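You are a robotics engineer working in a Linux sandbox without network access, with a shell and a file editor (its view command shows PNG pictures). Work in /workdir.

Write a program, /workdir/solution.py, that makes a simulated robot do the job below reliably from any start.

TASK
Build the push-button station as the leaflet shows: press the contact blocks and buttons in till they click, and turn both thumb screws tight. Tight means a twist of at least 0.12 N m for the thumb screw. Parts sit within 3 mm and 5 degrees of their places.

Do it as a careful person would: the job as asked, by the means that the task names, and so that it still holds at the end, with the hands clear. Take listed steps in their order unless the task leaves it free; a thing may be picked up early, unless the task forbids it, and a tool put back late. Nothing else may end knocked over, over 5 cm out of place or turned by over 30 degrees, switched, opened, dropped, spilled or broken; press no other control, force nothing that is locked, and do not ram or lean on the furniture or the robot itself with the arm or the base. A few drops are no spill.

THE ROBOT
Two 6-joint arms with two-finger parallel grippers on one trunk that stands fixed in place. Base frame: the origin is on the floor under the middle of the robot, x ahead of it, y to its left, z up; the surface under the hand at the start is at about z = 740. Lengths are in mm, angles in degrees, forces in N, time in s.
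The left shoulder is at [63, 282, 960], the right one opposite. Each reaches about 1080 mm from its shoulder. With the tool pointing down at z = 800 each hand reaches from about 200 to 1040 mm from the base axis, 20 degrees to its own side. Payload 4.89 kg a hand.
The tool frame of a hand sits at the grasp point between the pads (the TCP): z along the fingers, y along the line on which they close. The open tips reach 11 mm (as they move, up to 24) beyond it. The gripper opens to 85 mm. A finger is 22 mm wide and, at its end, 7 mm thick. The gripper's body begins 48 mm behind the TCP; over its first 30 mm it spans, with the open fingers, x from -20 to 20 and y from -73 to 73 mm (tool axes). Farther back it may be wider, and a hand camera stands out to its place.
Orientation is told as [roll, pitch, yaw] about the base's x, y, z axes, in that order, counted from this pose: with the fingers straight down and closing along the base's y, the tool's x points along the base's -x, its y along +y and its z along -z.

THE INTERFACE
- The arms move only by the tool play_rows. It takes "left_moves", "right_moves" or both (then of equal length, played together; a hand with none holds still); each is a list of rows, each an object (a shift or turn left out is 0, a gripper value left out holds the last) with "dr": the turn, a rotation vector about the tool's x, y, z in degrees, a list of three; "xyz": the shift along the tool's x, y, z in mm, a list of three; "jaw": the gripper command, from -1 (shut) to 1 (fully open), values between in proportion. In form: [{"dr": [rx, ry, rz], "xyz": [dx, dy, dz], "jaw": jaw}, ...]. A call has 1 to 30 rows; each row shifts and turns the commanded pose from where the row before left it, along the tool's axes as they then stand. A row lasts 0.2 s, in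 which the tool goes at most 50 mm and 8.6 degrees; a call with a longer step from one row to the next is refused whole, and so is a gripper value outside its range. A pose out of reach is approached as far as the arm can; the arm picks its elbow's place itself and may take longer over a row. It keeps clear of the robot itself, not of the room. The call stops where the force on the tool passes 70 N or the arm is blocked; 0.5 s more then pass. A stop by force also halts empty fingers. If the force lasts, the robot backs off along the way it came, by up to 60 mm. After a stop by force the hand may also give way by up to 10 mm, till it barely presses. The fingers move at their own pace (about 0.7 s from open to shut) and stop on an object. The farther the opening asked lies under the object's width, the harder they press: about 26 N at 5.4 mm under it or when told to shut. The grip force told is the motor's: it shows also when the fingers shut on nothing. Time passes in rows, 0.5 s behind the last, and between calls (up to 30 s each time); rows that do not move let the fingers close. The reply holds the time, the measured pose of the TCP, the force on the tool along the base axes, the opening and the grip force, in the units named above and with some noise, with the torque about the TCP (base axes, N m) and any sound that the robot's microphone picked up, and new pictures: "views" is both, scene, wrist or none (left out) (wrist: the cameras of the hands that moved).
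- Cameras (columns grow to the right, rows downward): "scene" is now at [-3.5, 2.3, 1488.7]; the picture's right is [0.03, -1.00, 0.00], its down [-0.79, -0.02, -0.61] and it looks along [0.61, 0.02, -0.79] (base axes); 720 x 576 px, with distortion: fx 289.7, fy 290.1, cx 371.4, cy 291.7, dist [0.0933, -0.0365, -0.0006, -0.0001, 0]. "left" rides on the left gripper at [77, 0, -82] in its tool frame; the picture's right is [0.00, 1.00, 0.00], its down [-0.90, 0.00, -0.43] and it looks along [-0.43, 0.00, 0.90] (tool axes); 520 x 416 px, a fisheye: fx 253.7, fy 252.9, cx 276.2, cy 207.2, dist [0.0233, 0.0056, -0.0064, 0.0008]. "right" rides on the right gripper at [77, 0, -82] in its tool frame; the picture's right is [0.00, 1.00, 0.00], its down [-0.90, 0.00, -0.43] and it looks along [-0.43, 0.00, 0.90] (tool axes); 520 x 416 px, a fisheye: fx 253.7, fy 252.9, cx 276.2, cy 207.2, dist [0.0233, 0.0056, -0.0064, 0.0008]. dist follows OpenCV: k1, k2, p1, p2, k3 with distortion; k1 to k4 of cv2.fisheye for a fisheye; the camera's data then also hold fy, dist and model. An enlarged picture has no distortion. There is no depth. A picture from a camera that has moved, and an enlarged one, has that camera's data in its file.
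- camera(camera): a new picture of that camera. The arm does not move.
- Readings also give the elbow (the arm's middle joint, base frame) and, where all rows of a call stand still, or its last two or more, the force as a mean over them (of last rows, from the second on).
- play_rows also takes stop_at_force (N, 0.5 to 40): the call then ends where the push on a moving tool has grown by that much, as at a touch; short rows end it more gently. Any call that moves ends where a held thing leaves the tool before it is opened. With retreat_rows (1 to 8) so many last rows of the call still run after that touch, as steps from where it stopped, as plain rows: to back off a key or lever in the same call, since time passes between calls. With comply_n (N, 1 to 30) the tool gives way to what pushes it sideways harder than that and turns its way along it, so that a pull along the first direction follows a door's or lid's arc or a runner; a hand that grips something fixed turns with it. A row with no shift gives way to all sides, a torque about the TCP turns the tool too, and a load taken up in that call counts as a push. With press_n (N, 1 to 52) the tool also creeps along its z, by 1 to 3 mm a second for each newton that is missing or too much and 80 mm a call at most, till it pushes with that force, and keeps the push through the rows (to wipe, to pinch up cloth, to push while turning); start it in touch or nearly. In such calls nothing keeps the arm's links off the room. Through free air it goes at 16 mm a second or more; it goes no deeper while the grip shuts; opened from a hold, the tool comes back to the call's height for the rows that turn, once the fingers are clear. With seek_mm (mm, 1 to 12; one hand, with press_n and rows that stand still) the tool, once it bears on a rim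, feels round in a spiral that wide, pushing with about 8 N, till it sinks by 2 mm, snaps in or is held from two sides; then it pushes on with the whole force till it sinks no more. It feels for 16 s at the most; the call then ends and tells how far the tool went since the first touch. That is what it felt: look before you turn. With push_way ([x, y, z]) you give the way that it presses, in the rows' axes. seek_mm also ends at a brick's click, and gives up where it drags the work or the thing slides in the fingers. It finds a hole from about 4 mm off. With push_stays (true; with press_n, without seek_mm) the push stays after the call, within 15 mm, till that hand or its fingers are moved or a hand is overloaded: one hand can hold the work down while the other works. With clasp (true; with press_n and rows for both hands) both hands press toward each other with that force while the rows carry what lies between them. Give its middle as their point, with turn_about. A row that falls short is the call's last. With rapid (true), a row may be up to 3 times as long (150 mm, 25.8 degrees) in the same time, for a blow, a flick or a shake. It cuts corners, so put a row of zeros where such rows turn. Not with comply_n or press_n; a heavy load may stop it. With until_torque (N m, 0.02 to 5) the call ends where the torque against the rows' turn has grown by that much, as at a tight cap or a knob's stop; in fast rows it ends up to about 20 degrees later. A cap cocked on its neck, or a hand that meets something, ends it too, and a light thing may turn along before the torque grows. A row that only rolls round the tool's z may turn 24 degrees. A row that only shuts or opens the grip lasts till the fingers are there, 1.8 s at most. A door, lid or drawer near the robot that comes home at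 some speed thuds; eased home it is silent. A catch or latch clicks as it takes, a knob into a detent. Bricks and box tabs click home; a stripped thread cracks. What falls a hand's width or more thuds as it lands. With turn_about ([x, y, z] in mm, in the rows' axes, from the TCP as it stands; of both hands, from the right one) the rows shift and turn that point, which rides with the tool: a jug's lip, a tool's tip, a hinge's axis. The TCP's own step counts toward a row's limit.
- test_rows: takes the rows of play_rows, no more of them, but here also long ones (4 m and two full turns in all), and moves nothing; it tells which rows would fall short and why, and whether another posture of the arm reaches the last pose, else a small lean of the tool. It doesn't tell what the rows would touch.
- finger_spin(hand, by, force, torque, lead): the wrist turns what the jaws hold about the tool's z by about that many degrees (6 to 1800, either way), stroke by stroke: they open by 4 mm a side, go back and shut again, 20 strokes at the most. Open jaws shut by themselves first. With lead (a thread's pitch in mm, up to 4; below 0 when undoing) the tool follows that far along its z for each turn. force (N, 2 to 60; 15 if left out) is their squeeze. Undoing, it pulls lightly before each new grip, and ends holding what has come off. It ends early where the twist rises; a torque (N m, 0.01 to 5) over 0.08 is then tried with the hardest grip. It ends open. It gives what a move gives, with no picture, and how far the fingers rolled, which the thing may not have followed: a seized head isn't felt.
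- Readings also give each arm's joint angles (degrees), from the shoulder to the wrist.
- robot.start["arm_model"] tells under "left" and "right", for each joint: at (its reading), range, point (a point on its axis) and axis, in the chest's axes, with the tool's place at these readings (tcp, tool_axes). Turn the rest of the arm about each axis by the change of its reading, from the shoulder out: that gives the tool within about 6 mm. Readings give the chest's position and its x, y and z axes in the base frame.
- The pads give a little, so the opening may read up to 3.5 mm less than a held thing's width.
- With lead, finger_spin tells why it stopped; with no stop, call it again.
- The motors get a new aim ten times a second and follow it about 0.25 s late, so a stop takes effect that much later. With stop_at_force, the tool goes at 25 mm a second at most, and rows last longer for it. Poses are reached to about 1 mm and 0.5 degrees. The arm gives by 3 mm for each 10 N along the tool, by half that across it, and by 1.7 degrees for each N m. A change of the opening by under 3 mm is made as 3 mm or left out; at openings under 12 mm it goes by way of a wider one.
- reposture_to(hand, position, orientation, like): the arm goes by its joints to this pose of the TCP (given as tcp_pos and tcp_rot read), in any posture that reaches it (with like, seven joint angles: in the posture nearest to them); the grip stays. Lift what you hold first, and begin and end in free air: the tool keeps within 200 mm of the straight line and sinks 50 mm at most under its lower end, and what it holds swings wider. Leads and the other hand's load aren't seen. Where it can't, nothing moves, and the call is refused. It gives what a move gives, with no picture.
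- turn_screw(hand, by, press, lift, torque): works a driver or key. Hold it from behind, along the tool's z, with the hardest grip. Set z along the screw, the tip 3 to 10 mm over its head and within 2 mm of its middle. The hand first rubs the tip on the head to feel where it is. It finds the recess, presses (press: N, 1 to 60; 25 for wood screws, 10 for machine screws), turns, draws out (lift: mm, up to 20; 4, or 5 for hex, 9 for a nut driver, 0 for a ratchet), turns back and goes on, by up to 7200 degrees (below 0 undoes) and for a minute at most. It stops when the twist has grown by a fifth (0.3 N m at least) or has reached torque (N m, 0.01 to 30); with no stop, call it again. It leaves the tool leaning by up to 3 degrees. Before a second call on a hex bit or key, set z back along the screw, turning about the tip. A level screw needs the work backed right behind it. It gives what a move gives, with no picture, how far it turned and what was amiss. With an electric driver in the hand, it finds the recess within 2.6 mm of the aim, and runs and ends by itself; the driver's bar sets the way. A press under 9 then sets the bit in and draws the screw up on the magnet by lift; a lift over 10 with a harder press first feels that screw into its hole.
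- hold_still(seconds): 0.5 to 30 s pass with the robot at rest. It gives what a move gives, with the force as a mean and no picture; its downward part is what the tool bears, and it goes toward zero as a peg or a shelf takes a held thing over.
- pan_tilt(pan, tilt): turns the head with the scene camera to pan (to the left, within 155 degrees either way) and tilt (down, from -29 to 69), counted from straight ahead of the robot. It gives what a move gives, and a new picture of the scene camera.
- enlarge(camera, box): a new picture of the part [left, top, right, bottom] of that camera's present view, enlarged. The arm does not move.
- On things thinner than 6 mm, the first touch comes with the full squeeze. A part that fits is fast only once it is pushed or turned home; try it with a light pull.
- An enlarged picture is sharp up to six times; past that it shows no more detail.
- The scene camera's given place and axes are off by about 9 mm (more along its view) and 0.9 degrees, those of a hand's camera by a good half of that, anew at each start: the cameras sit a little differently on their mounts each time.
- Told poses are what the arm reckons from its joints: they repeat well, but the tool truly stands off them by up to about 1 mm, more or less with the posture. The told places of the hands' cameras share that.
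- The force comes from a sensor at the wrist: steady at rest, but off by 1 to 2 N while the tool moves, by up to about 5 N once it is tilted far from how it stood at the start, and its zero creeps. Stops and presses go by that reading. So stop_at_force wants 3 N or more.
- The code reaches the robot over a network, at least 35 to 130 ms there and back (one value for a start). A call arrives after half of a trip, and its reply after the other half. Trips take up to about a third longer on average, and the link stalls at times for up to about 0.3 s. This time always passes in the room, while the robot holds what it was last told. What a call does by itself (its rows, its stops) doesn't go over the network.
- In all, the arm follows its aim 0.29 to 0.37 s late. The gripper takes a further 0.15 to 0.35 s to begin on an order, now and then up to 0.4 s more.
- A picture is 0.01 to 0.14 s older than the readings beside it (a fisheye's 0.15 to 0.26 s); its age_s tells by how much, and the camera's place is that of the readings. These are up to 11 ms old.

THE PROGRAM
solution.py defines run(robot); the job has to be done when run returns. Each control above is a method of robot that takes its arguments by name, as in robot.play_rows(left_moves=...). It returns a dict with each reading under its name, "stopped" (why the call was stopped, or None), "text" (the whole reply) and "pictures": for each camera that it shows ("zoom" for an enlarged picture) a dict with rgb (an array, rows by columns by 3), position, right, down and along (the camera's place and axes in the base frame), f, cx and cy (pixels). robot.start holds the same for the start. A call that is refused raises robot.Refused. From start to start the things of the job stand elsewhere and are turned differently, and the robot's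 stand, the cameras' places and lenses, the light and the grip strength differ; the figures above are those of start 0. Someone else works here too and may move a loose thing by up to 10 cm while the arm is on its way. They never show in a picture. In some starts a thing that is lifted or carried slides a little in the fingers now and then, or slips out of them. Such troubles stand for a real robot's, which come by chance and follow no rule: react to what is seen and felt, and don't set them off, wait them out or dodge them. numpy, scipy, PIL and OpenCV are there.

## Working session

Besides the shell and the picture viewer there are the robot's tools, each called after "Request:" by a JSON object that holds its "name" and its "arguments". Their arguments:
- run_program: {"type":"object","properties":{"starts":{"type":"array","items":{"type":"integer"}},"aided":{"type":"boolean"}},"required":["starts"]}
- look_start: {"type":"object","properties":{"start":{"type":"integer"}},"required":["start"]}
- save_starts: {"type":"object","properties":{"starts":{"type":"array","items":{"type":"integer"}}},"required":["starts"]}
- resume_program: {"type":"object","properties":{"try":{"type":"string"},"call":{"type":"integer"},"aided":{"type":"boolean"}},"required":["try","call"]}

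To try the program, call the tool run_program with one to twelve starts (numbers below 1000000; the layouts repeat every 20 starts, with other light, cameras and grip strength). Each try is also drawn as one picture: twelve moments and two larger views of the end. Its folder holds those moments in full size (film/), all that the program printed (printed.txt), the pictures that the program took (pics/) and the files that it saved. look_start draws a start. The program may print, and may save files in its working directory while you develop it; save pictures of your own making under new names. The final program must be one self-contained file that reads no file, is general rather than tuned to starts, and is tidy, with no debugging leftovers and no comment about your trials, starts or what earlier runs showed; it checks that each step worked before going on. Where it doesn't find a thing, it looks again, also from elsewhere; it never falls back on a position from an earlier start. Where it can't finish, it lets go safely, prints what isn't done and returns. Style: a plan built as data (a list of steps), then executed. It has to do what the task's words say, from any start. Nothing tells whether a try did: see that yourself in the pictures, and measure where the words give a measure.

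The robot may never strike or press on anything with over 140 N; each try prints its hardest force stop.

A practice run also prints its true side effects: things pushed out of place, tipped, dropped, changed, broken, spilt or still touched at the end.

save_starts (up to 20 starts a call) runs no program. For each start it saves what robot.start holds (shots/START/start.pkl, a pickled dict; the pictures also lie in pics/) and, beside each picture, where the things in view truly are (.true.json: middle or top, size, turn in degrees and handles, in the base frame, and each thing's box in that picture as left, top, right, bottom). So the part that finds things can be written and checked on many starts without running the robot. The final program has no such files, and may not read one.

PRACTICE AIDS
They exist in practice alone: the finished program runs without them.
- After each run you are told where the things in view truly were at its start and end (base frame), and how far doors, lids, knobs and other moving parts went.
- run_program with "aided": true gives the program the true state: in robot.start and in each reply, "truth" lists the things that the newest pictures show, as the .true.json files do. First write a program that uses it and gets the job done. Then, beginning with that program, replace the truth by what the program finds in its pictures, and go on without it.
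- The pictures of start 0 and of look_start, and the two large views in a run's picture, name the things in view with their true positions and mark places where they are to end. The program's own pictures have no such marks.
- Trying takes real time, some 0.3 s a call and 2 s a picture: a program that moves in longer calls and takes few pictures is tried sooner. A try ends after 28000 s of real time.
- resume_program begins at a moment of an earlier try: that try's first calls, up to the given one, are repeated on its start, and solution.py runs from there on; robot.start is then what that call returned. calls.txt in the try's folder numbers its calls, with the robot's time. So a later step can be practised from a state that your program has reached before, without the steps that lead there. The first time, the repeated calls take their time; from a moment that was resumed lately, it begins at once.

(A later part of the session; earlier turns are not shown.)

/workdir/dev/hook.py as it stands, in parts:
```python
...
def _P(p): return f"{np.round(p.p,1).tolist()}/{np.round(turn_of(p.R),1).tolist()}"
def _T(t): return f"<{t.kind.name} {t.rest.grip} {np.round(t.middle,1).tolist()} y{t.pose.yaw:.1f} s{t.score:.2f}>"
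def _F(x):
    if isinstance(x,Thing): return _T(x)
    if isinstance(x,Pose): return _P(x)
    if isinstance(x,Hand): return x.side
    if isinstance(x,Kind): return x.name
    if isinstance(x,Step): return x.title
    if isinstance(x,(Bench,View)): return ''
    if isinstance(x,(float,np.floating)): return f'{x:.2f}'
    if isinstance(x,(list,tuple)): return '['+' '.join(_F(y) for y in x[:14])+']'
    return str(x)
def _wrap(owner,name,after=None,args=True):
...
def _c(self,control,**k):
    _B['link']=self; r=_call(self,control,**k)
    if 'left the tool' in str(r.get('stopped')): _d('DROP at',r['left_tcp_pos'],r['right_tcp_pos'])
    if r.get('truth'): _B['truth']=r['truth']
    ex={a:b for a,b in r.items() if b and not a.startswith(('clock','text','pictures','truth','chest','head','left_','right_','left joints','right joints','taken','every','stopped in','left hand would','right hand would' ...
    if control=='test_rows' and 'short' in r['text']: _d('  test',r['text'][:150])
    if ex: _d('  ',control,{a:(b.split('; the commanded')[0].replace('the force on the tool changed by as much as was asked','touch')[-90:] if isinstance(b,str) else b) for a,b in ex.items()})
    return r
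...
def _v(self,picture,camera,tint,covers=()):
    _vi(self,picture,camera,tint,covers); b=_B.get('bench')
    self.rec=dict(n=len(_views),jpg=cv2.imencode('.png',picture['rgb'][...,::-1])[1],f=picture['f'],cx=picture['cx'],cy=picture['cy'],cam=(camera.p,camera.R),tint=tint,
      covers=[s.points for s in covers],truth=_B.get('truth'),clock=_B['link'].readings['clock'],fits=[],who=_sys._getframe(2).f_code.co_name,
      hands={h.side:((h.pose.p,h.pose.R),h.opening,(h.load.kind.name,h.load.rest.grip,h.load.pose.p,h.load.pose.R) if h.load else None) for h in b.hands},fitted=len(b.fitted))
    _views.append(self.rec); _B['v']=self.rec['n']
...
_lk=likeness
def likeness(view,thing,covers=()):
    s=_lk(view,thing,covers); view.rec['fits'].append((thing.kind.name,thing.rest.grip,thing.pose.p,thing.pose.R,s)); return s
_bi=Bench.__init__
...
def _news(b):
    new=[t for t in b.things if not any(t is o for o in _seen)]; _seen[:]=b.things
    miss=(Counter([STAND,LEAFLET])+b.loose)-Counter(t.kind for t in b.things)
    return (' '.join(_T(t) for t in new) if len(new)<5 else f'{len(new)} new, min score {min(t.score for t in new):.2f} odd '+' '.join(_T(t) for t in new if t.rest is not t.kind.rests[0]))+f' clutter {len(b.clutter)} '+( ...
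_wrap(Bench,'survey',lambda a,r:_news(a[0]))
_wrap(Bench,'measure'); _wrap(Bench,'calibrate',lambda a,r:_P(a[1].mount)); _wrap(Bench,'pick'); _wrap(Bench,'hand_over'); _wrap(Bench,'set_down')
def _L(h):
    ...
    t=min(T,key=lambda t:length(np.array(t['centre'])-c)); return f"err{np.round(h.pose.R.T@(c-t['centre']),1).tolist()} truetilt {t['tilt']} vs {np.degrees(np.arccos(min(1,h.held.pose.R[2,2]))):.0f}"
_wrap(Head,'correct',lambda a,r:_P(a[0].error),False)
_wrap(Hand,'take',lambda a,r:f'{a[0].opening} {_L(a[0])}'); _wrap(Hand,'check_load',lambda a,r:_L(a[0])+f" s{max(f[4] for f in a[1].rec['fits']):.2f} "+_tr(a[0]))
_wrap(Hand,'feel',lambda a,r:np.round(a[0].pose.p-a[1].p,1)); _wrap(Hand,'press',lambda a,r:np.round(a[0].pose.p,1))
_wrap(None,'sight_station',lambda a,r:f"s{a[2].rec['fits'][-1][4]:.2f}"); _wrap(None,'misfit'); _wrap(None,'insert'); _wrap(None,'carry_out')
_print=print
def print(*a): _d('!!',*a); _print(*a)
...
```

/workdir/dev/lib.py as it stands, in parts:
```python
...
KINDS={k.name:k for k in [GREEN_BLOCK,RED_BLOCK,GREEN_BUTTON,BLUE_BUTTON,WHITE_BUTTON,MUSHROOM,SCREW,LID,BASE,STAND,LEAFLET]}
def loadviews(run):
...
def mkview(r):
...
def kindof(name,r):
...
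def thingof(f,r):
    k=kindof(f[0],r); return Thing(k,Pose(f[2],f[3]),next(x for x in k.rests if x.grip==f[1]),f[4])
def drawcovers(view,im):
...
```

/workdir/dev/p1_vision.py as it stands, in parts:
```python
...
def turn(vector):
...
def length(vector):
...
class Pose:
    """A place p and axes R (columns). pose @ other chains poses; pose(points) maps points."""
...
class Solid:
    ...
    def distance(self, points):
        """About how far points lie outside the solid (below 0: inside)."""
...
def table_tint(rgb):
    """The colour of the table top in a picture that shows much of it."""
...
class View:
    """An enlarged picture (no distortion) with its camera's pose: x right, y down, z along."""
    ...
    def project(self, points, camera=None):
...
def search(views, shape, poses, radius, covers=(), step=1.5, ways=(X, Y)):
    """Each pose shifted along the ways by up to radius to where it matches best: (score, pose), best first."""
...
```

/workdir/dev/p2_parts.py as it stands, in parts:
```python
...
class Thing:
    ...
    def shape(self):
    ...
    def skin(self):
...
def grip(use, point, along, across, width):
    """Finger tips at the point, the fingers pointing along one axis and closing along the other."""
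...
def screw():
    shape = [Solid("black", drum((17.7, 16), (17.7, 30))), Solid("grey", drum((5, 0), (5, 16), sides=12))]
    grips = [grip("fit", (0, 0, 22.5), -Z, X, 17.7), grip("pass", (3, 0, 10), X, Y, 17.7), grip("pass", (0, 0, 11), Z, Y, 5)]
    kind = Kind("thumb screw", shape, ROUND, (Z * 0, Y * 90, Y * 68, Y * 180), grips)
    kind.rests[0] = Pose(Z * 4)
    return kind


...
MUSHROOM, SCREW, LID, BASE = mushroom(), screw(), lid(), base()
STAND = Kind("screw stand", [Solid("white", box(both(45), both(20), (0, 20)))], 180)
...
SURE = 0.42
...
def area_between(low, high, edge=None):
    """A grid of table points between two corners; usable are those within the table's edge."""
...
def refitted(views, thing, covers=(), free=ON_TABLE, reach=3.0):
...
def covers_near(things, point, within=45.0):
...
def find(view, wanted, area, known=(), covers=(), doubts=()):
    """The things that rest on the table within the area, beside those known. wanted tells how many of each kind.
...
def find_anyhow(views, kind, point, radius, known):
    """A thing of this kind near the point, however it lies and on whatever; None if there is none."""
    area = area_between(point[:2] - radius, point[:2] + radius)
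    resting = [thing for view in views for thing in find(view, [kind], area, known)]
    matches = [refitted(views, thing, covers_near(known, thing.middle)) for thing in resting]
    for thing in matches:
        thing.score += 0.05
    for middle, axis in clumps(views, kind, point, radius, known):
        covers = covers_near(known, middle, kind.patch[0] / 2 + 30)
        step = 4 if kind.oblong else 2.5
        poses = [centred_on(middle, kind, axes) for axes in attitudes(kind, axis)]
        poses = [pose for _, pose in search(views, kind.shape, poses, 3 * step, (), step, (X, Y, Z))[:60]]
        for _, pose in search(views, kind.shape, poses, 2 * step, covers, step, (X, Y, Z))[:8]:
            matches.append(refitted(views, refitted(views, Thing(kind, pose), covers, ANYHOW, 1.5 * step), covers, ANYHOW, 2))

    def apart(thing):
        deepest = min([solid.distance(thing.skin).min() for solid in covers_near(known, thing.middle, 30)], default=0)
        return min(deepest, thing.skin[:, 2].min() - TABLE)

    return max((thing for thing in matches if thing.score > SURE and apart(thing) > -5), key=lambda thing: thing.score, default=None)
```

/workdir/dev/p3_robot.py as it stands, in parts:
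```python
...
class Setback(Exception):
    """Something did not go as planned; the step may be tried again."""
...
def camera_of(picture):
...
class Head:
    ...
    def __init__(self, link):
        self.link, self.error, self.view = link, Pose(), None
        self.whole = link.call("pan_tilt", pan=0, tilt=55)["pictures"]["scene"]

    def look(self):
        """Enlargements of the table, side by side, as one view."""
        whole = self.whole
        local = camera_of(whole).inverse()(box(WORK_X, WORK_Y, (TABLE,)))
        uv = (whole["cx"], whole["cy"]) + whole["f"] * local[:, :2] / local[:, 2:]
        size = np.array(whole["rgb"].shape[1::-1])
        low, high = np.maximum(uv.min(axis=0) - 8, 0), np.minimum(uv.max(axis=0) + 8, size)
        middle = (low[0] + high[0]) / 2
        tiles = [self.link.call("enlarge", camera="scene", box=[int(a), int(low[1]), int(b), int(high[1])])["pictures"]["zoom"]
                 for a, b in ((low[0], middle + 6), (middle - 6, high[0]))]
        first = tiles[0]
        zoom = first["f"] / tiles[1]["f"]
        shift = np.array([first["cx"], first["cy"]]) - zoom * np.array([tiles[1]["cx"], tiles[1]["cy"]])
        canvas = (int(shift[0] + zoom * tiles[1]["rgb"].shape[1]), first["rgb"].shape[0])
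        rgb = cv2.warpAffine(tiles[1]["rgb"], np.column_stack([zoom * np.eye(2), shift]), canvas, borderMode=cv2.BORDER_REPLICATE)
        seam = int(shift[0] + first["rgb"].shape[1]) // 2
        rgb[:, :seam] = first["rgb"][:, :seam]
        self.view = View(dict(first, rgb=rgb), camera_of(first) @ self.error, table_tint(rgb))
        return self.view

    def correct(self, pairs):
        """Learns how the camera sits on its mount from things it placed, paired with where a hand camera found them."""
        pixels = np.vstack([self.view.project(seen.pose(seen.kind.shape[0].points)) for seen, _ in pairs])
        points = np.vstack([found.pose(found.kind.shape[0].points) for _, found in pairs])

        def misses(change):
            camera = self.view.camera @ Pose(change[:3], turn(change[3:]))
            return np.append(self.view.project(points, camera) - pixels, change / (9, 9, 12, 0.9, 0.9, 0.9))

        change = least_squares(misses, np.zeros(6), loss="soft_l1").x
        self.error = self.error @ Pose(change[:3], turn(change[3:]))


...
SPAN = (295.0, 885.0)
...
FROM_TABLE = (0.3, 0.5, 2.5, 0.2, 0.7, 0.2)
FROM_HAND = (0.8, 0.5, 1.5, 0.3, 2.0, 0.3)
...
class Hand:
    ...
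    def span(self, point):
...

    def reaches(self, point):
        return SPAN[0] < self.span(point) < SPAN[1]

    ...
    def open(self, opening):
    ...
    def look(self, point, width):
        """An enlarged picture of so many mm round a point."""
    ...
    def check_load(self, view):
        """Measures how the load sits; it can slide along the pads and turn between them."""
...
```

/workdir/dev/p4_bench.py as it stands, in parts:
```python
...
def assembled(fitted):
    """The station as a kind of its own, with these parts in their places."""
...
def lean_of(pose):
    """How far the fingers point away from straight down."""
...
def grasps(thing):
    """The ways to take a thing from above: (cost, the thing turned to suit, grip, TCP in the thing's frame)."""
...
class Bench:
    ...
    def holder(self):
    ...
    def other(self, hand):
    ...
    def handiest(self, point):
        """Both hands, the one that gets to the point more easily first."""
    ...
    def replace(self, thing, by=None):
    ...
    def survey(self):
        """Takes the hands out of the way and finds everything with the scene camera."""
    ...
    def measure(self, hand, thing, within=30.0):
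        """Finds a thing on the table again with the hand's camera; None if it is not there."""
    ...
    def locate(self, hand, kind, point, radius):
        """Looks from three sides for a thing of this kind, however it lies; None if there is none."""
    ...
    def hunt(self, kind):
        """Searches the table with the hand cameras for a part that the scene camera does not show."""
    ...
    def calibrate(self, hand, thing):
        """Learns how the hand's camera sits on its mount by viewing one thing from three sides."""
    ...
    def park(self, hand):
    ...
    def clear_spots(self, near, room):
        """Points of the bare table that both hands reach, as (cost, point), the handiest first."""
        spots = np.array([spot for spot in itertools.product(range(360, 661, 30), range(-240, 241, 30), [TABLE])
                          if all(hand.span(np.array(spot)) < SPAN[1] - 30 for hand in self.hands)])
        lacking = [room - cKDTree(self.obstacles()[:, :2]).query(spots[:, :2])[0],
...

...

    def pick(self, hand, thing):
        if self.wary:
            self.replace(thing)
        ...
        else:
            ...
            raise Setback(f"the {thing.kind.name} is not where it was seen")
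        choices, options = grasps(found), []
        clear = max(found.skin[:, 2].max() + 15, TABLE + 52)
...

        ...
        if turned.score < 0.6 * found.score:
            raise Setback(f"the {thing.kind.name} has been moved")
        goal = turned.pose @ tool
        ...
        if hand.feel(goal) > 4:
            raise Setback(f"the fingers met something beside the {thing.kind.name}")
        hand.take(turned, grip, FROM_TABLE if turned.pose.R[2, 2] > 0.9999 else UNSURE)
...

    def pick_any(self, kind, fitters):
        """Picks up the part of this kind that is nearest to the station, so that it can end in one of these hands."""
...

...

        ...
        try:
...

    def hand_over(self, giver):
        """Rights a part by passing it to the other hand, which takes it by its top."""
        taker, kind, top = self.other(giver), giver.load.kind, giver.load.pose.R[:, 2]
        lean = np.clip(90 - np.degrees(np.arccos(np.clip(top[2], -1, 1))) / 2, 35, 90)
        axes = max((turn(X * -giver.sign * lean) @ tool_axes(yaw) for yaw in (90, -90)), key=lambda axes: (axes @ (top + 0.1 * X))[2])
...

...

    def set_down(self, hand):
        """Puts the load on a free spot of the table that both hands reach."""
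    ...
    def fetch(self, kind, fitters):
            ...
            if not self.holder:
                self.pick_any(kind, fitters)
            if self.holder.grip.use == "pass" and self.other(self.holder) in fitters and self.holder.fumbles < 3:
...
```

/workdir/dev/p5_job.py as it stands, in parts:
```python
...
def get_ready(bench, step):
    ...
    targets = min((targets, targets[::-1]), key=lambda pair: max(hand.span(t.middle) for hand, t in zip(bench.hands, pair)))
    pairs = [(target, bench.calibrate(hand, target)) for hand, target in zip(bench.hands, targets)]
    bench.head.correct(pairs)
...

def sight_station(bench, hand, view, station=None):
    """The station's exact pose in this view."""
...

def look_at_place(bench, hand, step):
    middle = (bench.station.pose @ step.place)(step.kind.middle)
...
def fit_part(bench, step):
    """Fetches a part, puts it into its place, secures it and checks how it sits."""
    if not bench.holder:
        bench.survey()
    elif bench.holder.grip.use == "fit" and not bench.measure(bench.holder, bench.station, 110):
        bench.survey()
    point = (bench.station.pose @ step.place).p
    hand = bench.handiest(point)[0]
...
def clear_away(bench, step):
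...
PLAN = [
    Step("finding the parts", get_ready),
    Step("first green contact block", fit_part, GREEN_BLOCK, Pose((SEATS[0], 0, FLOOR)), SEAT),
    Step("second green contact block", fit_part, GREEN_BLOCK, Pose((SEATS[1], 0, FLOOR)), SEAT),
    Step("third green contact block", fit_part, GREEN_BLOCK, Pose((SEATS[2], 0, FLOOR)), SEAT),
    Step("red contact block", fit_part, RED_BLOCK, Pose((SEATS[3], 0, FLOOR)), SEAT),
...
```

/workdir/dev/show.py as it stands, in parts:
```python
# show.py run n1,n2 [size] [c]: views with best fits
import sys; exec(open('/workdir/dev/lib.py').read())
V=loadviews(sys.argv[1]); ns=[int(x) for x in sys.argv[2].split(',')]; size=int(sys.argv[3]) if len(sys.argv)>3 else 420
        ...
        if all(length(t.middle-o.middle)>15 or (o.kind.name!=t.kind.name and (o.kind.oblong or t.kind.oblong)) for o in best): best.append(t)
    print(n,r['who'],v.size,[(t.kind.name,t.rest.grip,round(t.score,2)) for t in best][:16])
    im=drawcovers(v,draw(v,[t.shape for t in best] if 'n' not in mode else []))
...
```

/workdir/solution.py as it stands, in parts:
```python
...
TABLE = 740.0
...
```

```bash
cd /workdir && python3 - <<'EOF'
def sub(path,a,b):
    s=open(path).read(); assert a in s,(path,a); open(path,'w').write(s.replace(a,b))
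def between(path,a,b):
    s=open(path).read(); i=s.index(a); return s[i:s.index(b,i)]
P2,P3,P4,P5=['dev/'+n for n in ('p2_parts.py','p3_robot.py','p4_bench.py','p5_job.py')]
sub(P2,"(Z * 0, Y * 90, Y * 68, Y * 180)","(Z * 0, Y * 90, Y * 180)")
sub(P2,between(P2,"    def apart(thing):","    return max((thing for thing in matches if thing.score > SURE"),'''    def apart(thing):
        points = np.vstack([thing.shape[0].points, thing.middle])
        deepest = min([solid.distance(points).min() for solid in covers_near(known, thing.middle)], default=0)
        return min(deepest, points[:, 2].min() - TABLE)

''')
sub(P3,between(P3,"    def correct(self, pairs):","        def misses(change):"),'''    def correct(self, things):
        """Learns how the camera sits on its mount from things whose places a hand camera has measured."""
        view, pixels, points = self.look(), [], []
        for thing in things:
            _, start = search([view], thing.kind.shape, [thing.pose @ Pose(R=turn(Z * yaw)) for yaw in (-2, 0, 2)], 35, step=2)[0]
            pixels.append(view.project(refitted([view], Thing(thing.kind, start)).shape[0].points))
            points.append(thing.shape[0].points)

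''')
sub(P3,"camera = self.view.camera @ Pose(change[:3], turn(change[3:]))\n            return np.append(self.view.project(points, camera) - pixels,","camera = view.camera @ Pose(change[:3], turn(change[3:]))\n            return np.append(view.project(points, camera) - pixels,")
sub(P3,"self.link, self.error, self.view = link, Pose(), None","self.link, self.error = link, Pose()")
sub(P3,"        self.view = View(dict(first, rgb=rgb), camera_of(first) @ self.error, table_tint(rgb))\n        return self.view","        return View(dict(first, rgb=rgb), camera_of(first) @ self.error, table_tint(rgb))")
sub(P5,between(P5,"    pairs = [(target","def sight_station"),'''    found = [bench.calibrate(hand, target) for hand, target in zip(bench.hands, targets)]
    clear_away(bench, step)
    bench.head.correct(found)
    bench.things = list({thing.kind: thing for thing in found}.values())
    bench.station = next(thing for thing in found if thing.kind is not LID)


''')
sub(P5,'''    if not bench.holder:
        bench.survey()
    elif bench.holder.grip.use == "fit" and not bench.measure(bench.holder, bench.station, 110):
        bench.survey()
''','''    if bench.holder and bench.holder.grip.use == "fit" and not bench.measure(bench.holder, bench.station, 110):
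        bench.set_down(bench.holder)
    if not bench.holder:
        bench.survey()
''')
sub(P4,between(P4,"    def pick(self, hand, thing):","        choices, options = grasps(found), []"),'''    def grasp(self, hand, found):
        """Takes a thing that has been measured closely and lifts it clear."""
        self.park(self.other(hand))
''')
sub(P4,'''f"the {thing.kind.name} has been moved")''','''f"the {found.kind.name} has been moved")''')
sub(P4,'''beside the {thing.kind.name}")''','''beside the {found.kind.name}")''')
sub(P4,between(P4,"    def pick_any(self","    def hand_over("),'''    def pick(self, kind, fitters):
        """Picks up the part of this kind that is nearest to the station, so that it can end in one of these hands."""
        def hands_for(thing):
            upright = thing.pose.R[2, 2] > 0.7
            return sorted(self.handiest(thing.middle), key=lambda hand: (
                not hand.reaches(thing.middle, 25), (hand if upright else self.other(hand)) not in fitters))

        if not any(thing.kind is kind for thing in self.things):
            self.hunt(kind)
        seen = min((thing for thing in self.things if thing.kind is kind), key=lambda thing: length(thing.middle - self.station.middle))
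        if self.wary:
            self.replace(seen)
            found = self.locate(hands_for(seen)[0], kind, seen.middle, kind.patch[0] / 2 + 35)
        else:
            found = self.measure(hands_for(seen)[0], seen)
        if found is None:
            self.doubts.append(seen)
            raise Setback(f"the {kind.name} is not where it was seen")
        first, second = hands_for(found)
        try:
            self.grasp(first, found)
        except Unreachable:
            self.grasp(second, found)

''')
sub(P4,"self.pick_any(kind, fitters)","self.pick(kind, fitters)")
sub(P4,"        lean = np.clip(90 -","        self.park(taker)\n        lean = np.clip(90 -")
sub(P3,"    def reaches(self, point):\n        return SPAN[0] < self.span(point) < SPAN[1]","    def reaches(self, point, stretch=0):\n        return SPAN[0] - stretch < self.span(point) < SPAN[1] + stretch")
sub(P4,"if all(hand.span(np.array(spot)) < SPAN[1] - 30 for hand in self.hands)])","if all(hand.reaches(np.array(spot), -30) for hand in self.hands)])")
H='dev/hook.py'
sub(H,"{t.kind.name} {t.rest.grip} {np","{t.kind.name} t{np.degrees(np.arccos(np.clip(t.pose.R[2,2],-1,1))):.0f} {np")
sub(H,"h.load.rest.grip,h.load.pose.p,h.load.pose.R)","h.grip.use,h.load.pose.p,h.load.pose.R,h.leeway)")
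sub(H,"""def likeness(view,thing,covers=()):
    s=_lk(view,thing,covers); view.rec['fits'].append((thing.kind.name,thing.rest.grip,thing.pose.p,thing.pose.R,s)); return s""",
"""def likeness(views,thing,covers=()):
    s=_lk(views,thing,covers)
    for view in views: view.rec['fits'].append((thing.kind.name,len(views),thing.pose.p,thing.pose.R,s))
    return s""")
sub(H,"fitted=len(b.fitted))","fitted=len(b.fitted),things=[(t.kind.name,0,t.pose.p,t.pose.R,t.score) for t in b.things],edge=b.edge)")
sub(H,"if t.rest is not t.kind.rests[0]","if not np.allclose(t.pose.R[2],t.kind.rests[0].R[2],atol=0.02)")
sub(H,"_wrap(Bench,'pick'); _wrap(Bench,'hand_over'); ","_wrap(Bench,'locate',lambda a,r:_tt(r)); _wrap(Bench,'hunt'); ")
sub(H,"f'{a[0].opening} {_L(a[0])}')","f'{a[0].side} {a[0].load.kind.name} {a[0].grip.use}{a[0].grip.width} {a[0].opening} {_L(a[0])} lean{lean_of(a[0].pose):.0f}',False)")
sub(H,"_wrap(Head,'correct'","""def _tt(t):
    T=_B.get('truth')
    if not T or t is None: return ''
    k=t.kind; c=t.pose((k.skin.min(axis=0)+k.skin.max(axis=0))/2); u=min(T,key=lambda u:length(np.array(u['centre'])-c))
    return f"true {u['name']} err{np.round(c-u['centre'],1).tolist()} tilt {u['tilt']}"
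_wrap(Head,'correct'""")
sub(H,"_wrap(Hand,'feel',lambda a,r:np.round(a[0].pose.p-a[1].p,1))","_wrap(Hand,'feel',lambda a,r:np.round(a[0].pose.p-a[1].p,1),False)")
sub(H,"_wrap(None,'insert'); ","")
sub(H,"    if isinstance(x,(Bench,View)): return ''","    if isinstance(x,(Bench,View)): return ''\n    if isinstance(x,np.ndarray): return str(np.round(x,1).tolist())")
sub(H,"    if 'left the tool' in","    if control=='enlarge' and r.get('truth') is not None: _B['truth']=r['truth']\n    if 'left the tool' in")
L='dev/lib.py'
sub(L,"k=kindof(f[0],r); return Thing(k,Pose(f[2],f[3]),next(x for x in k.rests if x.grip==f[1]),f[4])","return Thing(kindof(f[0],r),Pose(f[2],f[3]),f[4])")
sub('dev/show.py',"t.rest.grip,","")
EOF
cat > dev/t3.py <<'EOF'
# offline: scene surveys and in-hand checks on logged views
exec(open('/workdir/dev/lib.py').read())
class FH(Hand):
    def __init__(s,h): s._p=Pose(*h[0]); s._o=h[1]; l=h[2]; s.load=Thing(KINDS[l[0]],Pose(l[2],l[3])) if l else None
    pose=property(lambda s:s._p); opening=property(lambda s:s._o)
for run in ('018_start0','019_start1','019_start2','019_start3'):
    V=loadviews(run); out=[]; last=None
    for r in V:
        held=[h for h in r['hands'].values() if h[2]]
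        if r['who']=='look_at_place' and held and held[0][2][1]=='top':
            h=FH(held[0]); name=h.load.kind.name
            if last==(name,r['fitted']): continue
            last=(name,r['fitted'])
            h.leeway=FROM_HAND if 'block' in name else FROM_TABLE; v=mkview(r); before=h.load.pose; h.check_load(v); d=h.load.pose
            z=d.R[:,2]; z0=before.R[:,2]
            out.append(f"{r['n']}{name[:8]} {np.round(d.p-before.p,1).tolist()} p{np.degrees(np.arctan2(z[0],-z[2])-np.arctan2(z0[0],-z0[2])):.1f} s{likeness([v],h.held):.2f}".replace(', ',','))
    print(run,' | '.join(out))
    r=V[0]; v=mkview(r); t=time.time()
    parts=Counter([s.kind for s in PLAN if s.kind]); wanted=Counter([assembled([]),STAND])+parts
    order = ("yellow", "grey", "green", "red", "blue", "white", "black")
    wanted=dict(sorted(wanted.items(), key=lambda item: (order.index(item[0].colour), not item[0].oblong)))
    known=[thingof(f,r) for f in r['fits'] if f[0]=='leaflet'][:1]
    F=find(v,wanted,area_between((260,-500),(890,520)),known)
    print('   ',len(F),f'{time.time()-t:.1f}s',[(t.kind.name[:7],round(t.score,2),int(np.degrees(np.arccos(t.pose.R[2,2].clip(-1,1))))) for t in F])
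EOF
python3 dev/t3.py; dev/build.sh
```

```text
018_start0 16green bl [0.2,0.1,0.7] p-0.1 s0.79 | 26green bl [0.2,0.1,0.6] p-0.2 s0.77 | 32green bl [-0.1,0.1,0.0] p0.0 s0.73 | 38red bloc [0.2,0.1,0.6] p-0.3 s0.66 | 47lid [-0.2,-0.2,0.2] p-0.0 s0.51 | 52thumb sc [-0.1,0.1,0.1] p0.1 s0.53
    12 5.2s [('lid', 0.66, 0), ('green b', 0.88, 89), ('green b', 0.82, 89), ('green b', 0.8, 0), ('green b', 0.68, 89), ('mushroo', 0.93, 0), ('red blo', 0.79, 89), ('blue bu', 0.82, 0), ('screw s', 0.54, 0), ('white b', 0.74, 0), ('thumb s', 0.97, 0), ('thumb s', 0.86, 0)]
019_start1 12green bl [0.4,0.1,0.7] p-0.3 s0.74 | 18green bl [0.2,-0.1,-1.0] p-0.3 s0.60 | 28green bl [0.3,0.1,0.5] p-0.3 s0.73 | 34red bloc [0.2,0.1,0.1] p-0.3 s0.61 | 39lid [-0.0,0.2,-0.3] p0.1 s0.55 | 44thumb sc [-0.0,-0.0,-0.7] p0.0 s0.56 | 50thumb sc [-0.1,-0.1,-0.2] p0.0 s0.60 | 56green bu [0.0,0.3,-0.5] p-0.0 s0.71 | 61blue but [0.0,0.2,-0.6] p-0.0 s0.72 | 66white bu [-0.1,-0.1,-3.2] p0.1 s0.36 | 71mushroom [-0.0,0.3,0.3] p0.1 s0.75
    13 4.4s [('lid', 0.69, 0), ('station', 0.85, 0), ('green b', 0.76, 0), ('green b', 0.76, 89), ('green b', 0.72, 89), ('green b', 0.7, 89), ('mushroo', 0.88, 0), ('red blo', 0.58, 89), ('blue bu', 0.75, 0), ('screw s', 0.46, 0), ('white b', 0.7, 0), ('thumb s', 0.96, 0), ('thumb s', 0.93, 0)]
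019_start2 12green bl [0.5,0.1,1.4] p-0.3 s0.69 | 18green bl [0.2,0.0,0.4] p-0.3 s0.72 | 24green bl [0.3,0.1,2.1] p-0.1 s0.75 | 30red bloc [0.4,0.2,1.1] p-0.1 s0.64 | 35lid [0.1,0.2,0.0] p-0.0 s0.55 | 40thumb sc [-0.0,-0.1,-0.0] p0.0 s0.62 | 48thumb sc [-0.1,-0.1,-0.1] p0.1 s0.59 | 56green bu [0.0,0.1,-0.3] p-0.0 s0.75 | 66blue but [-0.0,-0.1,-0.5] p0.0 s0.69 | 71white bu [-0.0,0.2,-1.2] p0.0 s0.43 | 76mushroom [-0.1,0.2,0.4] p0.1 s0.76
    13 4.2s [('lid', 0.67, 0), ('station', 0.88, 0), ('green b', 0.82, 89), ('green b', 0.79, 0), ('green b', 0.79, 89), ('green b', 0.76, 89), ('mushroo', 0.86, 0), ('red blo', 0.72, 89), ('blue bu', 0.79, 0), ('screw s', 0.45, 0), ('white b', 0.71, 0), ('thumb s', 0.98, 0), ('thumb s', 0.95, 0)]
019_start3 12green bl [0.3,0.0,-0.9] p-0.3 s0.64 | 18green bl [0.2,0.0,-0.8] p-0.1 s0.57 | 24green bl [0.1,0.0,0.1] p-0.1 s0.52 | 30red bloc [0.1,-0.2,-0.9] p-0.0 s0.49 | 35lid [-0.0,-0.3,-0.7] p0.1 s0.50 | 40thumb sc [-0.0,-0.2,0.1] p0.0 s0.80 | 48thumb sc [-0.0,-0.2,-0.3] p0.0 s0.66 | 56green bu [0.0,-0.0,-0.4] p-0.0 s0.67 | 61blue but [0.0,-0.1,-0.9] p-0.0 s0.63 | 71white bu [0.0,-0.1,-1.1] p-0.0 s0.45 | 76mushroom [-0.0,-0.1,0.2] p0.1 s0.77
    13 4.3s [('lid', 0.66, 0), ('station', 0.84, 0), ('green b', 0.84, 89), ('green b', 0.77, 0), ('green b', 0.73, 89), ('green b', 0.72, 89), ('mushroo', 0.82, 0), ('red blo', 0.73, 89), ('blue bu', 0.77, 0), ('screw s', 0.47, 0), ('white b', 0.59, 0), ('thumb s', 0.96, 0), ('thumb s', 0.96, 0)]
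1609 solution.py
```

```bash
cd /workdir; ls dev runs | head -120; wc -l dev/p*.py solution.py
```

```text
dev:
P_base.pkl
build.sh
bundle.py
devutil.py
e1.py
e2.py
e3.py
explib.py
hook.py
lib.py
measure1.py
measure2.py
measure3.py
measure4.py
mont.py
old019
p1_vision.py
p2_parts.py
p3_robot.py
p4_bench.py
p5_job.py
show.py
t1.py
t2.py
t3.py
x_att.py
x_short.py

runs:
002_start0
003_start0
004_start0
005_start0
006_start0
007_start1
007_start15
007_start2
007_start3
007_start4
007_start8
008_start0
009_start0
010_start0
011_start0
012_start0
013_start0
014_start0
015_start0
016_start0
017_start0
018_start0
019_start1
019_start2
019_start3
019_start6
   345 dev/p1_vision.py
   340 dev/p2_parts.py
   265 dev/p3_robot.py
   327 dev/p4_bench.py
   247 dev/p5_job.py
  1609 solution.py
  3133 total
```

```bash
cd /workdir; cat dev/p1_vision.py
```

```text
"""Builds the push-button station: contact blocks, lid, thumb screws, buttons.

The scene camera finds the parts, a hand camera measures them by fitting their outlines, and every
part is lined up in a picture that shows it together with its place. Units: mm, degrees, N.
"""
import copy
import functools
import itertools
from collections import Counter, namedtuple

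import cv2
import numpy as np
from scipy import ndimage
from scipy.optimize import least_squares
from scipy.spatial import ConvexHull, cKDTree
from scipy.spatial.transform import Rotation

# ---------------------------------------------------------------- geometry

TABLE = 740.0
X, Y, Z = np.eye(3)
FINGERS_DOWN = np.diag([-1.0, 1.0, -1.0])


def turn(vector):
    return Rotation.from_rotvec(np.array(vector, float), degrees=True).as_matrix()


def turn_of(matrix):
    return Rotation.from_matrix(matrix).as_rotvec(degrees=True)


def wrap(angle, period=360.0):
    return (angle + period / 2) % period - period / 2


def bearing(vector):
    return float(np.degrees(np.arctan2(vector[1], vector[0])))


def length(vector):
    return float(np.linalg.norm(vector))


class Pose:
    """A place p and axes R (columns). pose @ other chains poses; pose(points) maps points."""

    def __init__(self, p=(0, 0, 0), R=None):
        self.p = np.array(p, float)
        self.R = np.eye(3) if R is None else np.array(R, float)

    def __call__(self, points):
        return np.asarray(points, float) @ self.R.T + self.p

    def __matmul__(self, other):
        return Pose(self(other.p), self.R @ other.R)

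    def inverse(self):
        return Pose(-self.R.T @ self.p, self.R.T)

    def shifted(self, by):
        return Pose(self.p + by, self.R)

    @property
    def yaw(self):
        """Heading of the pose, read from its y axis, which stays level in all poses used here."""
        return float(wrap(bearing(self.R[:, 1]) - 90))


def level(x, y, z, yaw=0.0):
    return Pose((x, y, z), turn(Z * yaw))


def tool_axes(yaw, tilt=0.0):
    """Fingers down, then tilted about their closing line (above 0 lifts the camera) and turned."""
    return turn(Z * yaw) @ turn(Y * tilt) @ FINGERS_DOWN


# ---------------------------------------------------------------- shapes

class Solid:
    """A convex piece of a shape, a flat mark or a bore.

    Its outline is looked for if it has a colour and is not shiny. If it hides, it covers what lies behind.
    """

    def __init__(self, colour, points, hides=True, bore=False, shiny=False):
        self.colour, self.points, self.bore = colour, np.array(points, float), bore
        self.bulky = not bore and np.linalg.matrix_rank(self.points - self.points[0], tol=1e-6) == 3
        self.hides, self.outlined = hides and self.bulky, colour is not None and not shiny
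        self.planes = np.unique(ConvexHull(self.points).equations.round(5), axis=0) if self.bulky else np.empty((0, 4))

    def at(self, pose):
        moved, normals = copy.copy(self), self.planes[:, :3] @ pose.R.T
        moved.points, moved.planes = pose(self.points), np.column_stack([normals, self.planes[:, 3] - normals @ pose.p])
        return moved

    def distance(self, points):
        """About how far points lie outside the solid (below 0: inside)."""
        return (points @ self.planes[:, :3].T + self.planes[:, 3]).max(axis=1)

    def skin(self):
        """Points spread over the surface."""
        low, high = self.points.min(axis=0), self.points.max(axis=0)
        spacing = 6.0 if length(high - low) < 300 else 10.0
        ticks = [np.linspace(a, b, int((b - a) / spacing) + 2) for a, b in zip(low, high)]
        points = np.array(list(itertools.product(*ticks)))
        return np.vstack([self.points[::2], points[np.abs(self.distance(points) + 1.5) < 2.5]])

    def crossed(self, eye, points, grown, beyond):
        """Which of the sight lines from eye to the points (or on beyond them) pass through the solid."""
        start = self.planes[:, :3] @ eye + self.planes[:, 3] - grown
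        rate = (points - eye) @ self.planes[:, :3].T
        when = -start / np.where(np.abs(rate) < 1e-9, 1e-9, rate)
        enter = np.where(rate < 0, when, 0).max(axis=1)
        leave = np.where(rate >= 0, when, np.inf if beyond else 1).min(axis=1)
        return enter < (leave if beyond else np.minimum(leave, 1))


def box(xs, ys, zs):
    return list(itertools.product(xs, ys, zs))


def both(half, middle=0.0):
    return middle - half, middle + half


def drum(*rings, x=0.0, sides=36):
    """Corner points of an upright round body, given as rings of (diameter, height)."""
    angles = np.linspace(0, 2 * np.pi, sides, endpoint=False)
    return [(x + d / 2 * np.cos(a), d / 2 * np.sin(a), z) for d, z in rings for a in angles]


def placed(shape, pose):
    return [solid.at(pose) for solid in shape]


# ---------------------------------------------------------------- pictures

TABLE_TINT = np.array([1.0, 0.9, 0.72])
EDGE_MIX = {"green": (-1, 1, 0), "red": (1, -1, 0), "blue": (-1, 0, 1), "yellow": (0, 1, -1),
            "grey": (-1, 0, 0.8), "white": (-0.5, 0, 1), "black": (-0.4, -0.4, -0.2)}


def ramp(values, low, high):
    return np.clip((values - low) / (high - low), 0, 1).astype(np.float32)


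def sample(image, uv):
    uv = np.asarray(uv)
    return ndimage.map_coordinates(image, [uv[..., 1], uv[..., 0]], order=1, mode="nearest")


def table_tint(rgb):
    """The colour of the table top in a picture that shows much of it."""
    pixels = cv2.blur(rgb, (5, 5))[::3, ::3].reshape(-1, 3).astype(float) + 1
    ratios = pixels / pixels[:, :1]
    near = (np.abs(ratios - TABLE_TINT).max(axis=1) < 0.14) & (pixels[:, 1] > 0.4 * np.median(pixels[:, 1]))
    return np.median(ratios[near], axis=0) if near.mean() > 0.03 else TABLE_TINT


class View:
    """An enlarged picture (no distortion) with its camera's pose: x right, y down, z along."""

    def __init__(self, picture, camera, tint, covers=()):
        self.camera, self.covers = camera, list(covers)
        self.f, self.centre = picture["f"], np.array([picture["cx"], picture["cy"]])
        self.rgb = (picture["rgb"] * (TABLE_TINT / tint)).astype(np.float32)
        self.size = np.array(self.rgb.shape[1::-1])
        soft = cv2.GaussianBlur(self.rgb, (0, 0), 1.2) / TABLE_TINT.astype(np.float32)
        r, g, b = np.log(soft + 4).transpose(2, 0, 1)
        plain = (np.abs(r - g) < 0.08) & (np.abs(b - g) < 0.1) & (g > np.percentile(g, 80) - 0.9)
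        self.light = float(np.exp(np.median(g[plain]) if plain.mean() > 0.02 else np.percentile(g, 85)))
        shade = g - np.log(self.light)
        self.maps = {"green": ramp(g - np.maximum(r, b - 0.15), 0.22, 0.42),
                     "red": ramp(r - g, 0.45, 0.75),
                     "blue": ramp(b - np.maximum(r, g), 0.45, 0.7),
                     "yellow": ramp(np.minimum(r, g) - b, 0.3, 0.6) * (1 - ramp(g - r, 0.15, 0.35))}
        neutral = 1 - np.max(list(self.maps.values()), axis=0)
        self.maps["black"] = neutral * ramp(-shade, 0.6, 1.0)
        self.maps["grey"] = np.maximum(neutral * ramp(b - r, 0.045, 0.13), self.maps["black"])
        self.maps["white"] = self.maps["grey"] * ramp(shade, -0.7, -0.4)
        self.maps["table"] = neutral - self.maps["grey"]
        self.edges = {}

    def edge_image(self, colour):
        if colour not in self.edges:
            mixed = self.rgb @ np.array(EDGE_MIX[colour], np.float32) / self.light
            self.edges[colour] = cv2.GaussianBlur(mixed, (0, 0), 1.0)
        return self.edges[colour]

    def project(self, points, camera=None):
        camera = camera or self.camera
        local = (np.asarray(points, float) - camera.p) @ camera.R
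        return self.centre + self.f * local[..., :2] / np.maximum(local[..., 2:], 1.0)

    def on_level(self, uv, z):
        offset = (np.asarray(uv, float) - self.centre) / self.f
        rays = np.concatenate([offset, np.ones_like(offset[..., :1])], axis=-1) @ self.camera.R.T
        return self.camera.p + rays * (z - self.camera.p[2]) / np.minimum(rays[..., 2:], -0.05)

    def scale(self, point):
        """Pixels to the mm at that point."""
        return self.f / max(float((point - self.camera.p) @ self.camera.R[:, 2]), 1.0)

    def shows(self, uv, margin=0):
        return ((uv >= margin) & (uv <= self.size - 1 - margin)).all(axis=-1)


Outline = namedtuple("Outline", "points normals colours")


def rim(view, solid, spacing):
    """Points along a solid's outline in the picture, with the outward direction at each."""
    if solid.bore:
        lower, upper = np.split(solid.points, 2)
        outward = upper - upper.mean(axis=0)
        corners = np.where((np.sum(outward * (view.camera.p - upper), axis=1) > 0)[:, None], upper, lower)
    else:
        order = cv2.convexHull(view.project(solid.points).astype(np.float32), returnPoints=False).ravel()
        corners = solid.points[order]
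    uv = view.project(corners)
    sides = np.roll(uv, -1, axis=0) - uv
    spans = np.linalg.norm(sides, axis=1) + 1e-9
    ends = np.cumsum(spans)
    count = int(np.clip(ends[-1] / spacing, 12, 400))
    along = (np.arange(count) + 0.5) * ends[-1] / count
    k = np.searchsorted(ends, along)
    share = 1 - (ends[k] - along) / spans[k]
    points = corners[k] + (np.roll(corners, -1, axis=0) - corners)[k] * share[:, None]
    normals = sides[k][:, ::-1] * [1, -1] / spans[k][:, None]
    normals *= np.sign(np.sum(normals * (view.project(points) - uv.mean(axis=0))))
    return points, normals


def outline(view, shape, covers=(), spacing=6.0):
    """The visible stretches of a placed shape's outlines."""
    eye, found = view.camera.p, []
    for solid in shape:
        if not solid.outlined:
            continue
        points, normals = rim(view, solid, spacing)
        seen = view.shows(view.project(points), 3)
        for other in shape:
            if other is solid or not other.bulky or not seen.any():
                continue
            if other.colour == solid.colour and solid.bulky:
                seen &= ~other.crossed(eye, points, 0.1, True)
            elif other.hides:
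                seen &= ~other.crossed(eye, points, -0.15, False)
        for other in itertools.chain(view.covers, covers):
            if other.hides and seen.any():
                seen &= ~other.crossed(eye, points, 0.0, False)
        found.append((points[seen], normals[seen], np.full(seen.sum(), solid.colour)))
    return Outline(*(np.concatenate(column) for column in zip(*found)))


def find_edges(view, line, reach):
    """For each outline point the nearby place where its colour ends, and how clear that edge is."""
    uv = view.project(line.points)
    steps = np.arange(-int(reach) - 2, int(reach) + 3)
    across = line.normals[:, ::-1] * [1, -1]
    probes = (uv[:, None, None] + line.normals[:, None, None] * steps[None, :, None, None]
              + across[:, None, None] * np.array([-2.0, 0.0, 2.0])[None, None, :, None])
    profile = np.zeros(probes.shape[:2])
    for colour in set(line.colours):
        chosen = line.colours == colour
        profile[chosen] = sample(view.edge_image(colour), probes[chosen]).mean(axis=2)
    drop = profile[:, :-2] - profile[:, 2:]
    steps = steps[1:-1]
    peak = (drop[:, 1:-1] >= drop[:, :-2]) & (drop[:, 1:-1] >= drop[:, 2:])
    merit = np.where(peak, drop[:, 1:-1], 0) * np.exp(-0.5 * (steps[1:-1] / reach) ** 2)
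    best, rows = merit.argmax(axis=1) + 1, np.arange(len(uv))
    left, top, right = drop[rows, best - 1], drop[rows, best], drop[rows, best + 1]
    shift = steps[best] + np.clip(0.5 * (right - left) / np.maximum(2 * top - left - right, 1e-6), -0.5, 0.5)
    return uv + line.normals * shift[:, None], ramp(top, 0.006, 0.03) * (merit.max(axis=1, initial=0) > 0)


def nudged(pose, change, axes):
    """The pose after a shift (first three) and a turn about its own origin (last three) along these axes."""
    return Pose(pose.p + axes @ change[:3], turn(axes @ change[3:]) @ pose.R)


ON_TABLE = (10, 10, 0, 0, 0, 20)
ON_LEVEL = (10, 10, 1, 0, 0, 20)
NEARLY_LEVEL = (10, 10, 10, 2, 2, 5)
ANYHOW = (10, 10, 10, 20, 20, 20)


def fit(views, shape, pose, free=ON_TABLE, axes=np.eye(3), covers=(), reach=3.0):
    """Moves a shape till its outlines lie on the pictures' edges.

    free tells how far it is expected to shift along and turn about the axes (0: not at all).
    """
    free = np.array(free, float)
    loose, change = free > 0, np.zeros(6)
    scale = np.mean([view.scale(pose.p) for view in views])
    for span in np.maximum(np.array([1, 1, 0.6, 0.35, 0.2, 0.1]) * reach * scale, 3):
        now = nudged(pose, change, axes)
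        lines = [outline(view, placed(shape, now), covers) for view in views]
        edges, clear = zip(*(find_edges(view, line, span) for view, line in zip(views, lines)))
        clear = np.concatenate(clear)
        if len(clear) < 10:
            return pose
        trust = clear * 8 * len(views) / (len(clear) * max(0.25 * scale, 0.5) ** 2)

        def misses(trial):
            move = nudged(pose, trial, axes) @ now.inverse()
            return np.concatenate([np.sum((view.project(move(line.points)) - found) * line.normals, axis=1)
                                   for view, line, found in zip(views, lines, edges)])

        for _ in range(4):
            miss = misses(change)
            slopes = np.column_stack([(misses(change + 0.01 * unit) - miss) / 0.01 for unit in np.eye(6)[loose]])
            weight = trust / (1 + (miss / max(0.25 * span, 0.7)) ** 2) ** 2
            normal = slopes.T @ (slopes * weight[:, None]) + np.diag(free[loose] ** -2)
            change[loose] -= np.linalg.solve(normal, slopes.T @ (weight * miss) + change[loose] / free[loose] ** 2)
    return nudged(pose, change, axes)


def contrast(view, line, shifts, depths):
    """For each shift, how much of its colour lies just inside the outline and not just outside."""
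    uv = view.project(line.points[None] + np.asarray(shifts)[:, None])
    total = np.zeros(len(uv))
    for colour, depth, sign in itertools.product(set(line.colours), depths, (-1, 1)):
        chosen = line.colours == colour
        at = np.clip(np.rint(uv[:, chosen] + sign * depth * line.normals[chosen]), 0, view.size - 1).astype(int)
        total -= sign * view.maps[colour][at[..., 1], at[..., 0]].sum(axis=1)
    return total / (len(depths) * len(line.points))


def search(views, shape, poses, radius, covers=(), step=1.5, ways=(X, Y)):
    """Each pose shifted along the ways by up to radius to where it matches best: (score, pose), best first."""
    ticks = np.arange(-int(radius / step), int(radius / step) + 1) * step
    shifts = np.array([shift for shift in itertools.product(ticks, repeat=len(ways)) if length(shift) <= radius]) @ np.array(ways)
    found = []
    for pose in poses:
        solids, scores = placed(shape, pose), np.zeros(len(shifts))
        for view in views:
            depth = max(step * view.scale(pose.p), 1.5)
            line = outline(view, solids, covers, spacing=1.7 * depth)
            if len(line.points) >= 10:
                scores += contrast(view, line, shifts, (depth, 2 * depth)) / len(views)
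        found.append((float(scores.max()), pose.shifted(shifts[scores.argmax()])))
    return sorted(found, key=lambda match: -match[0])
```

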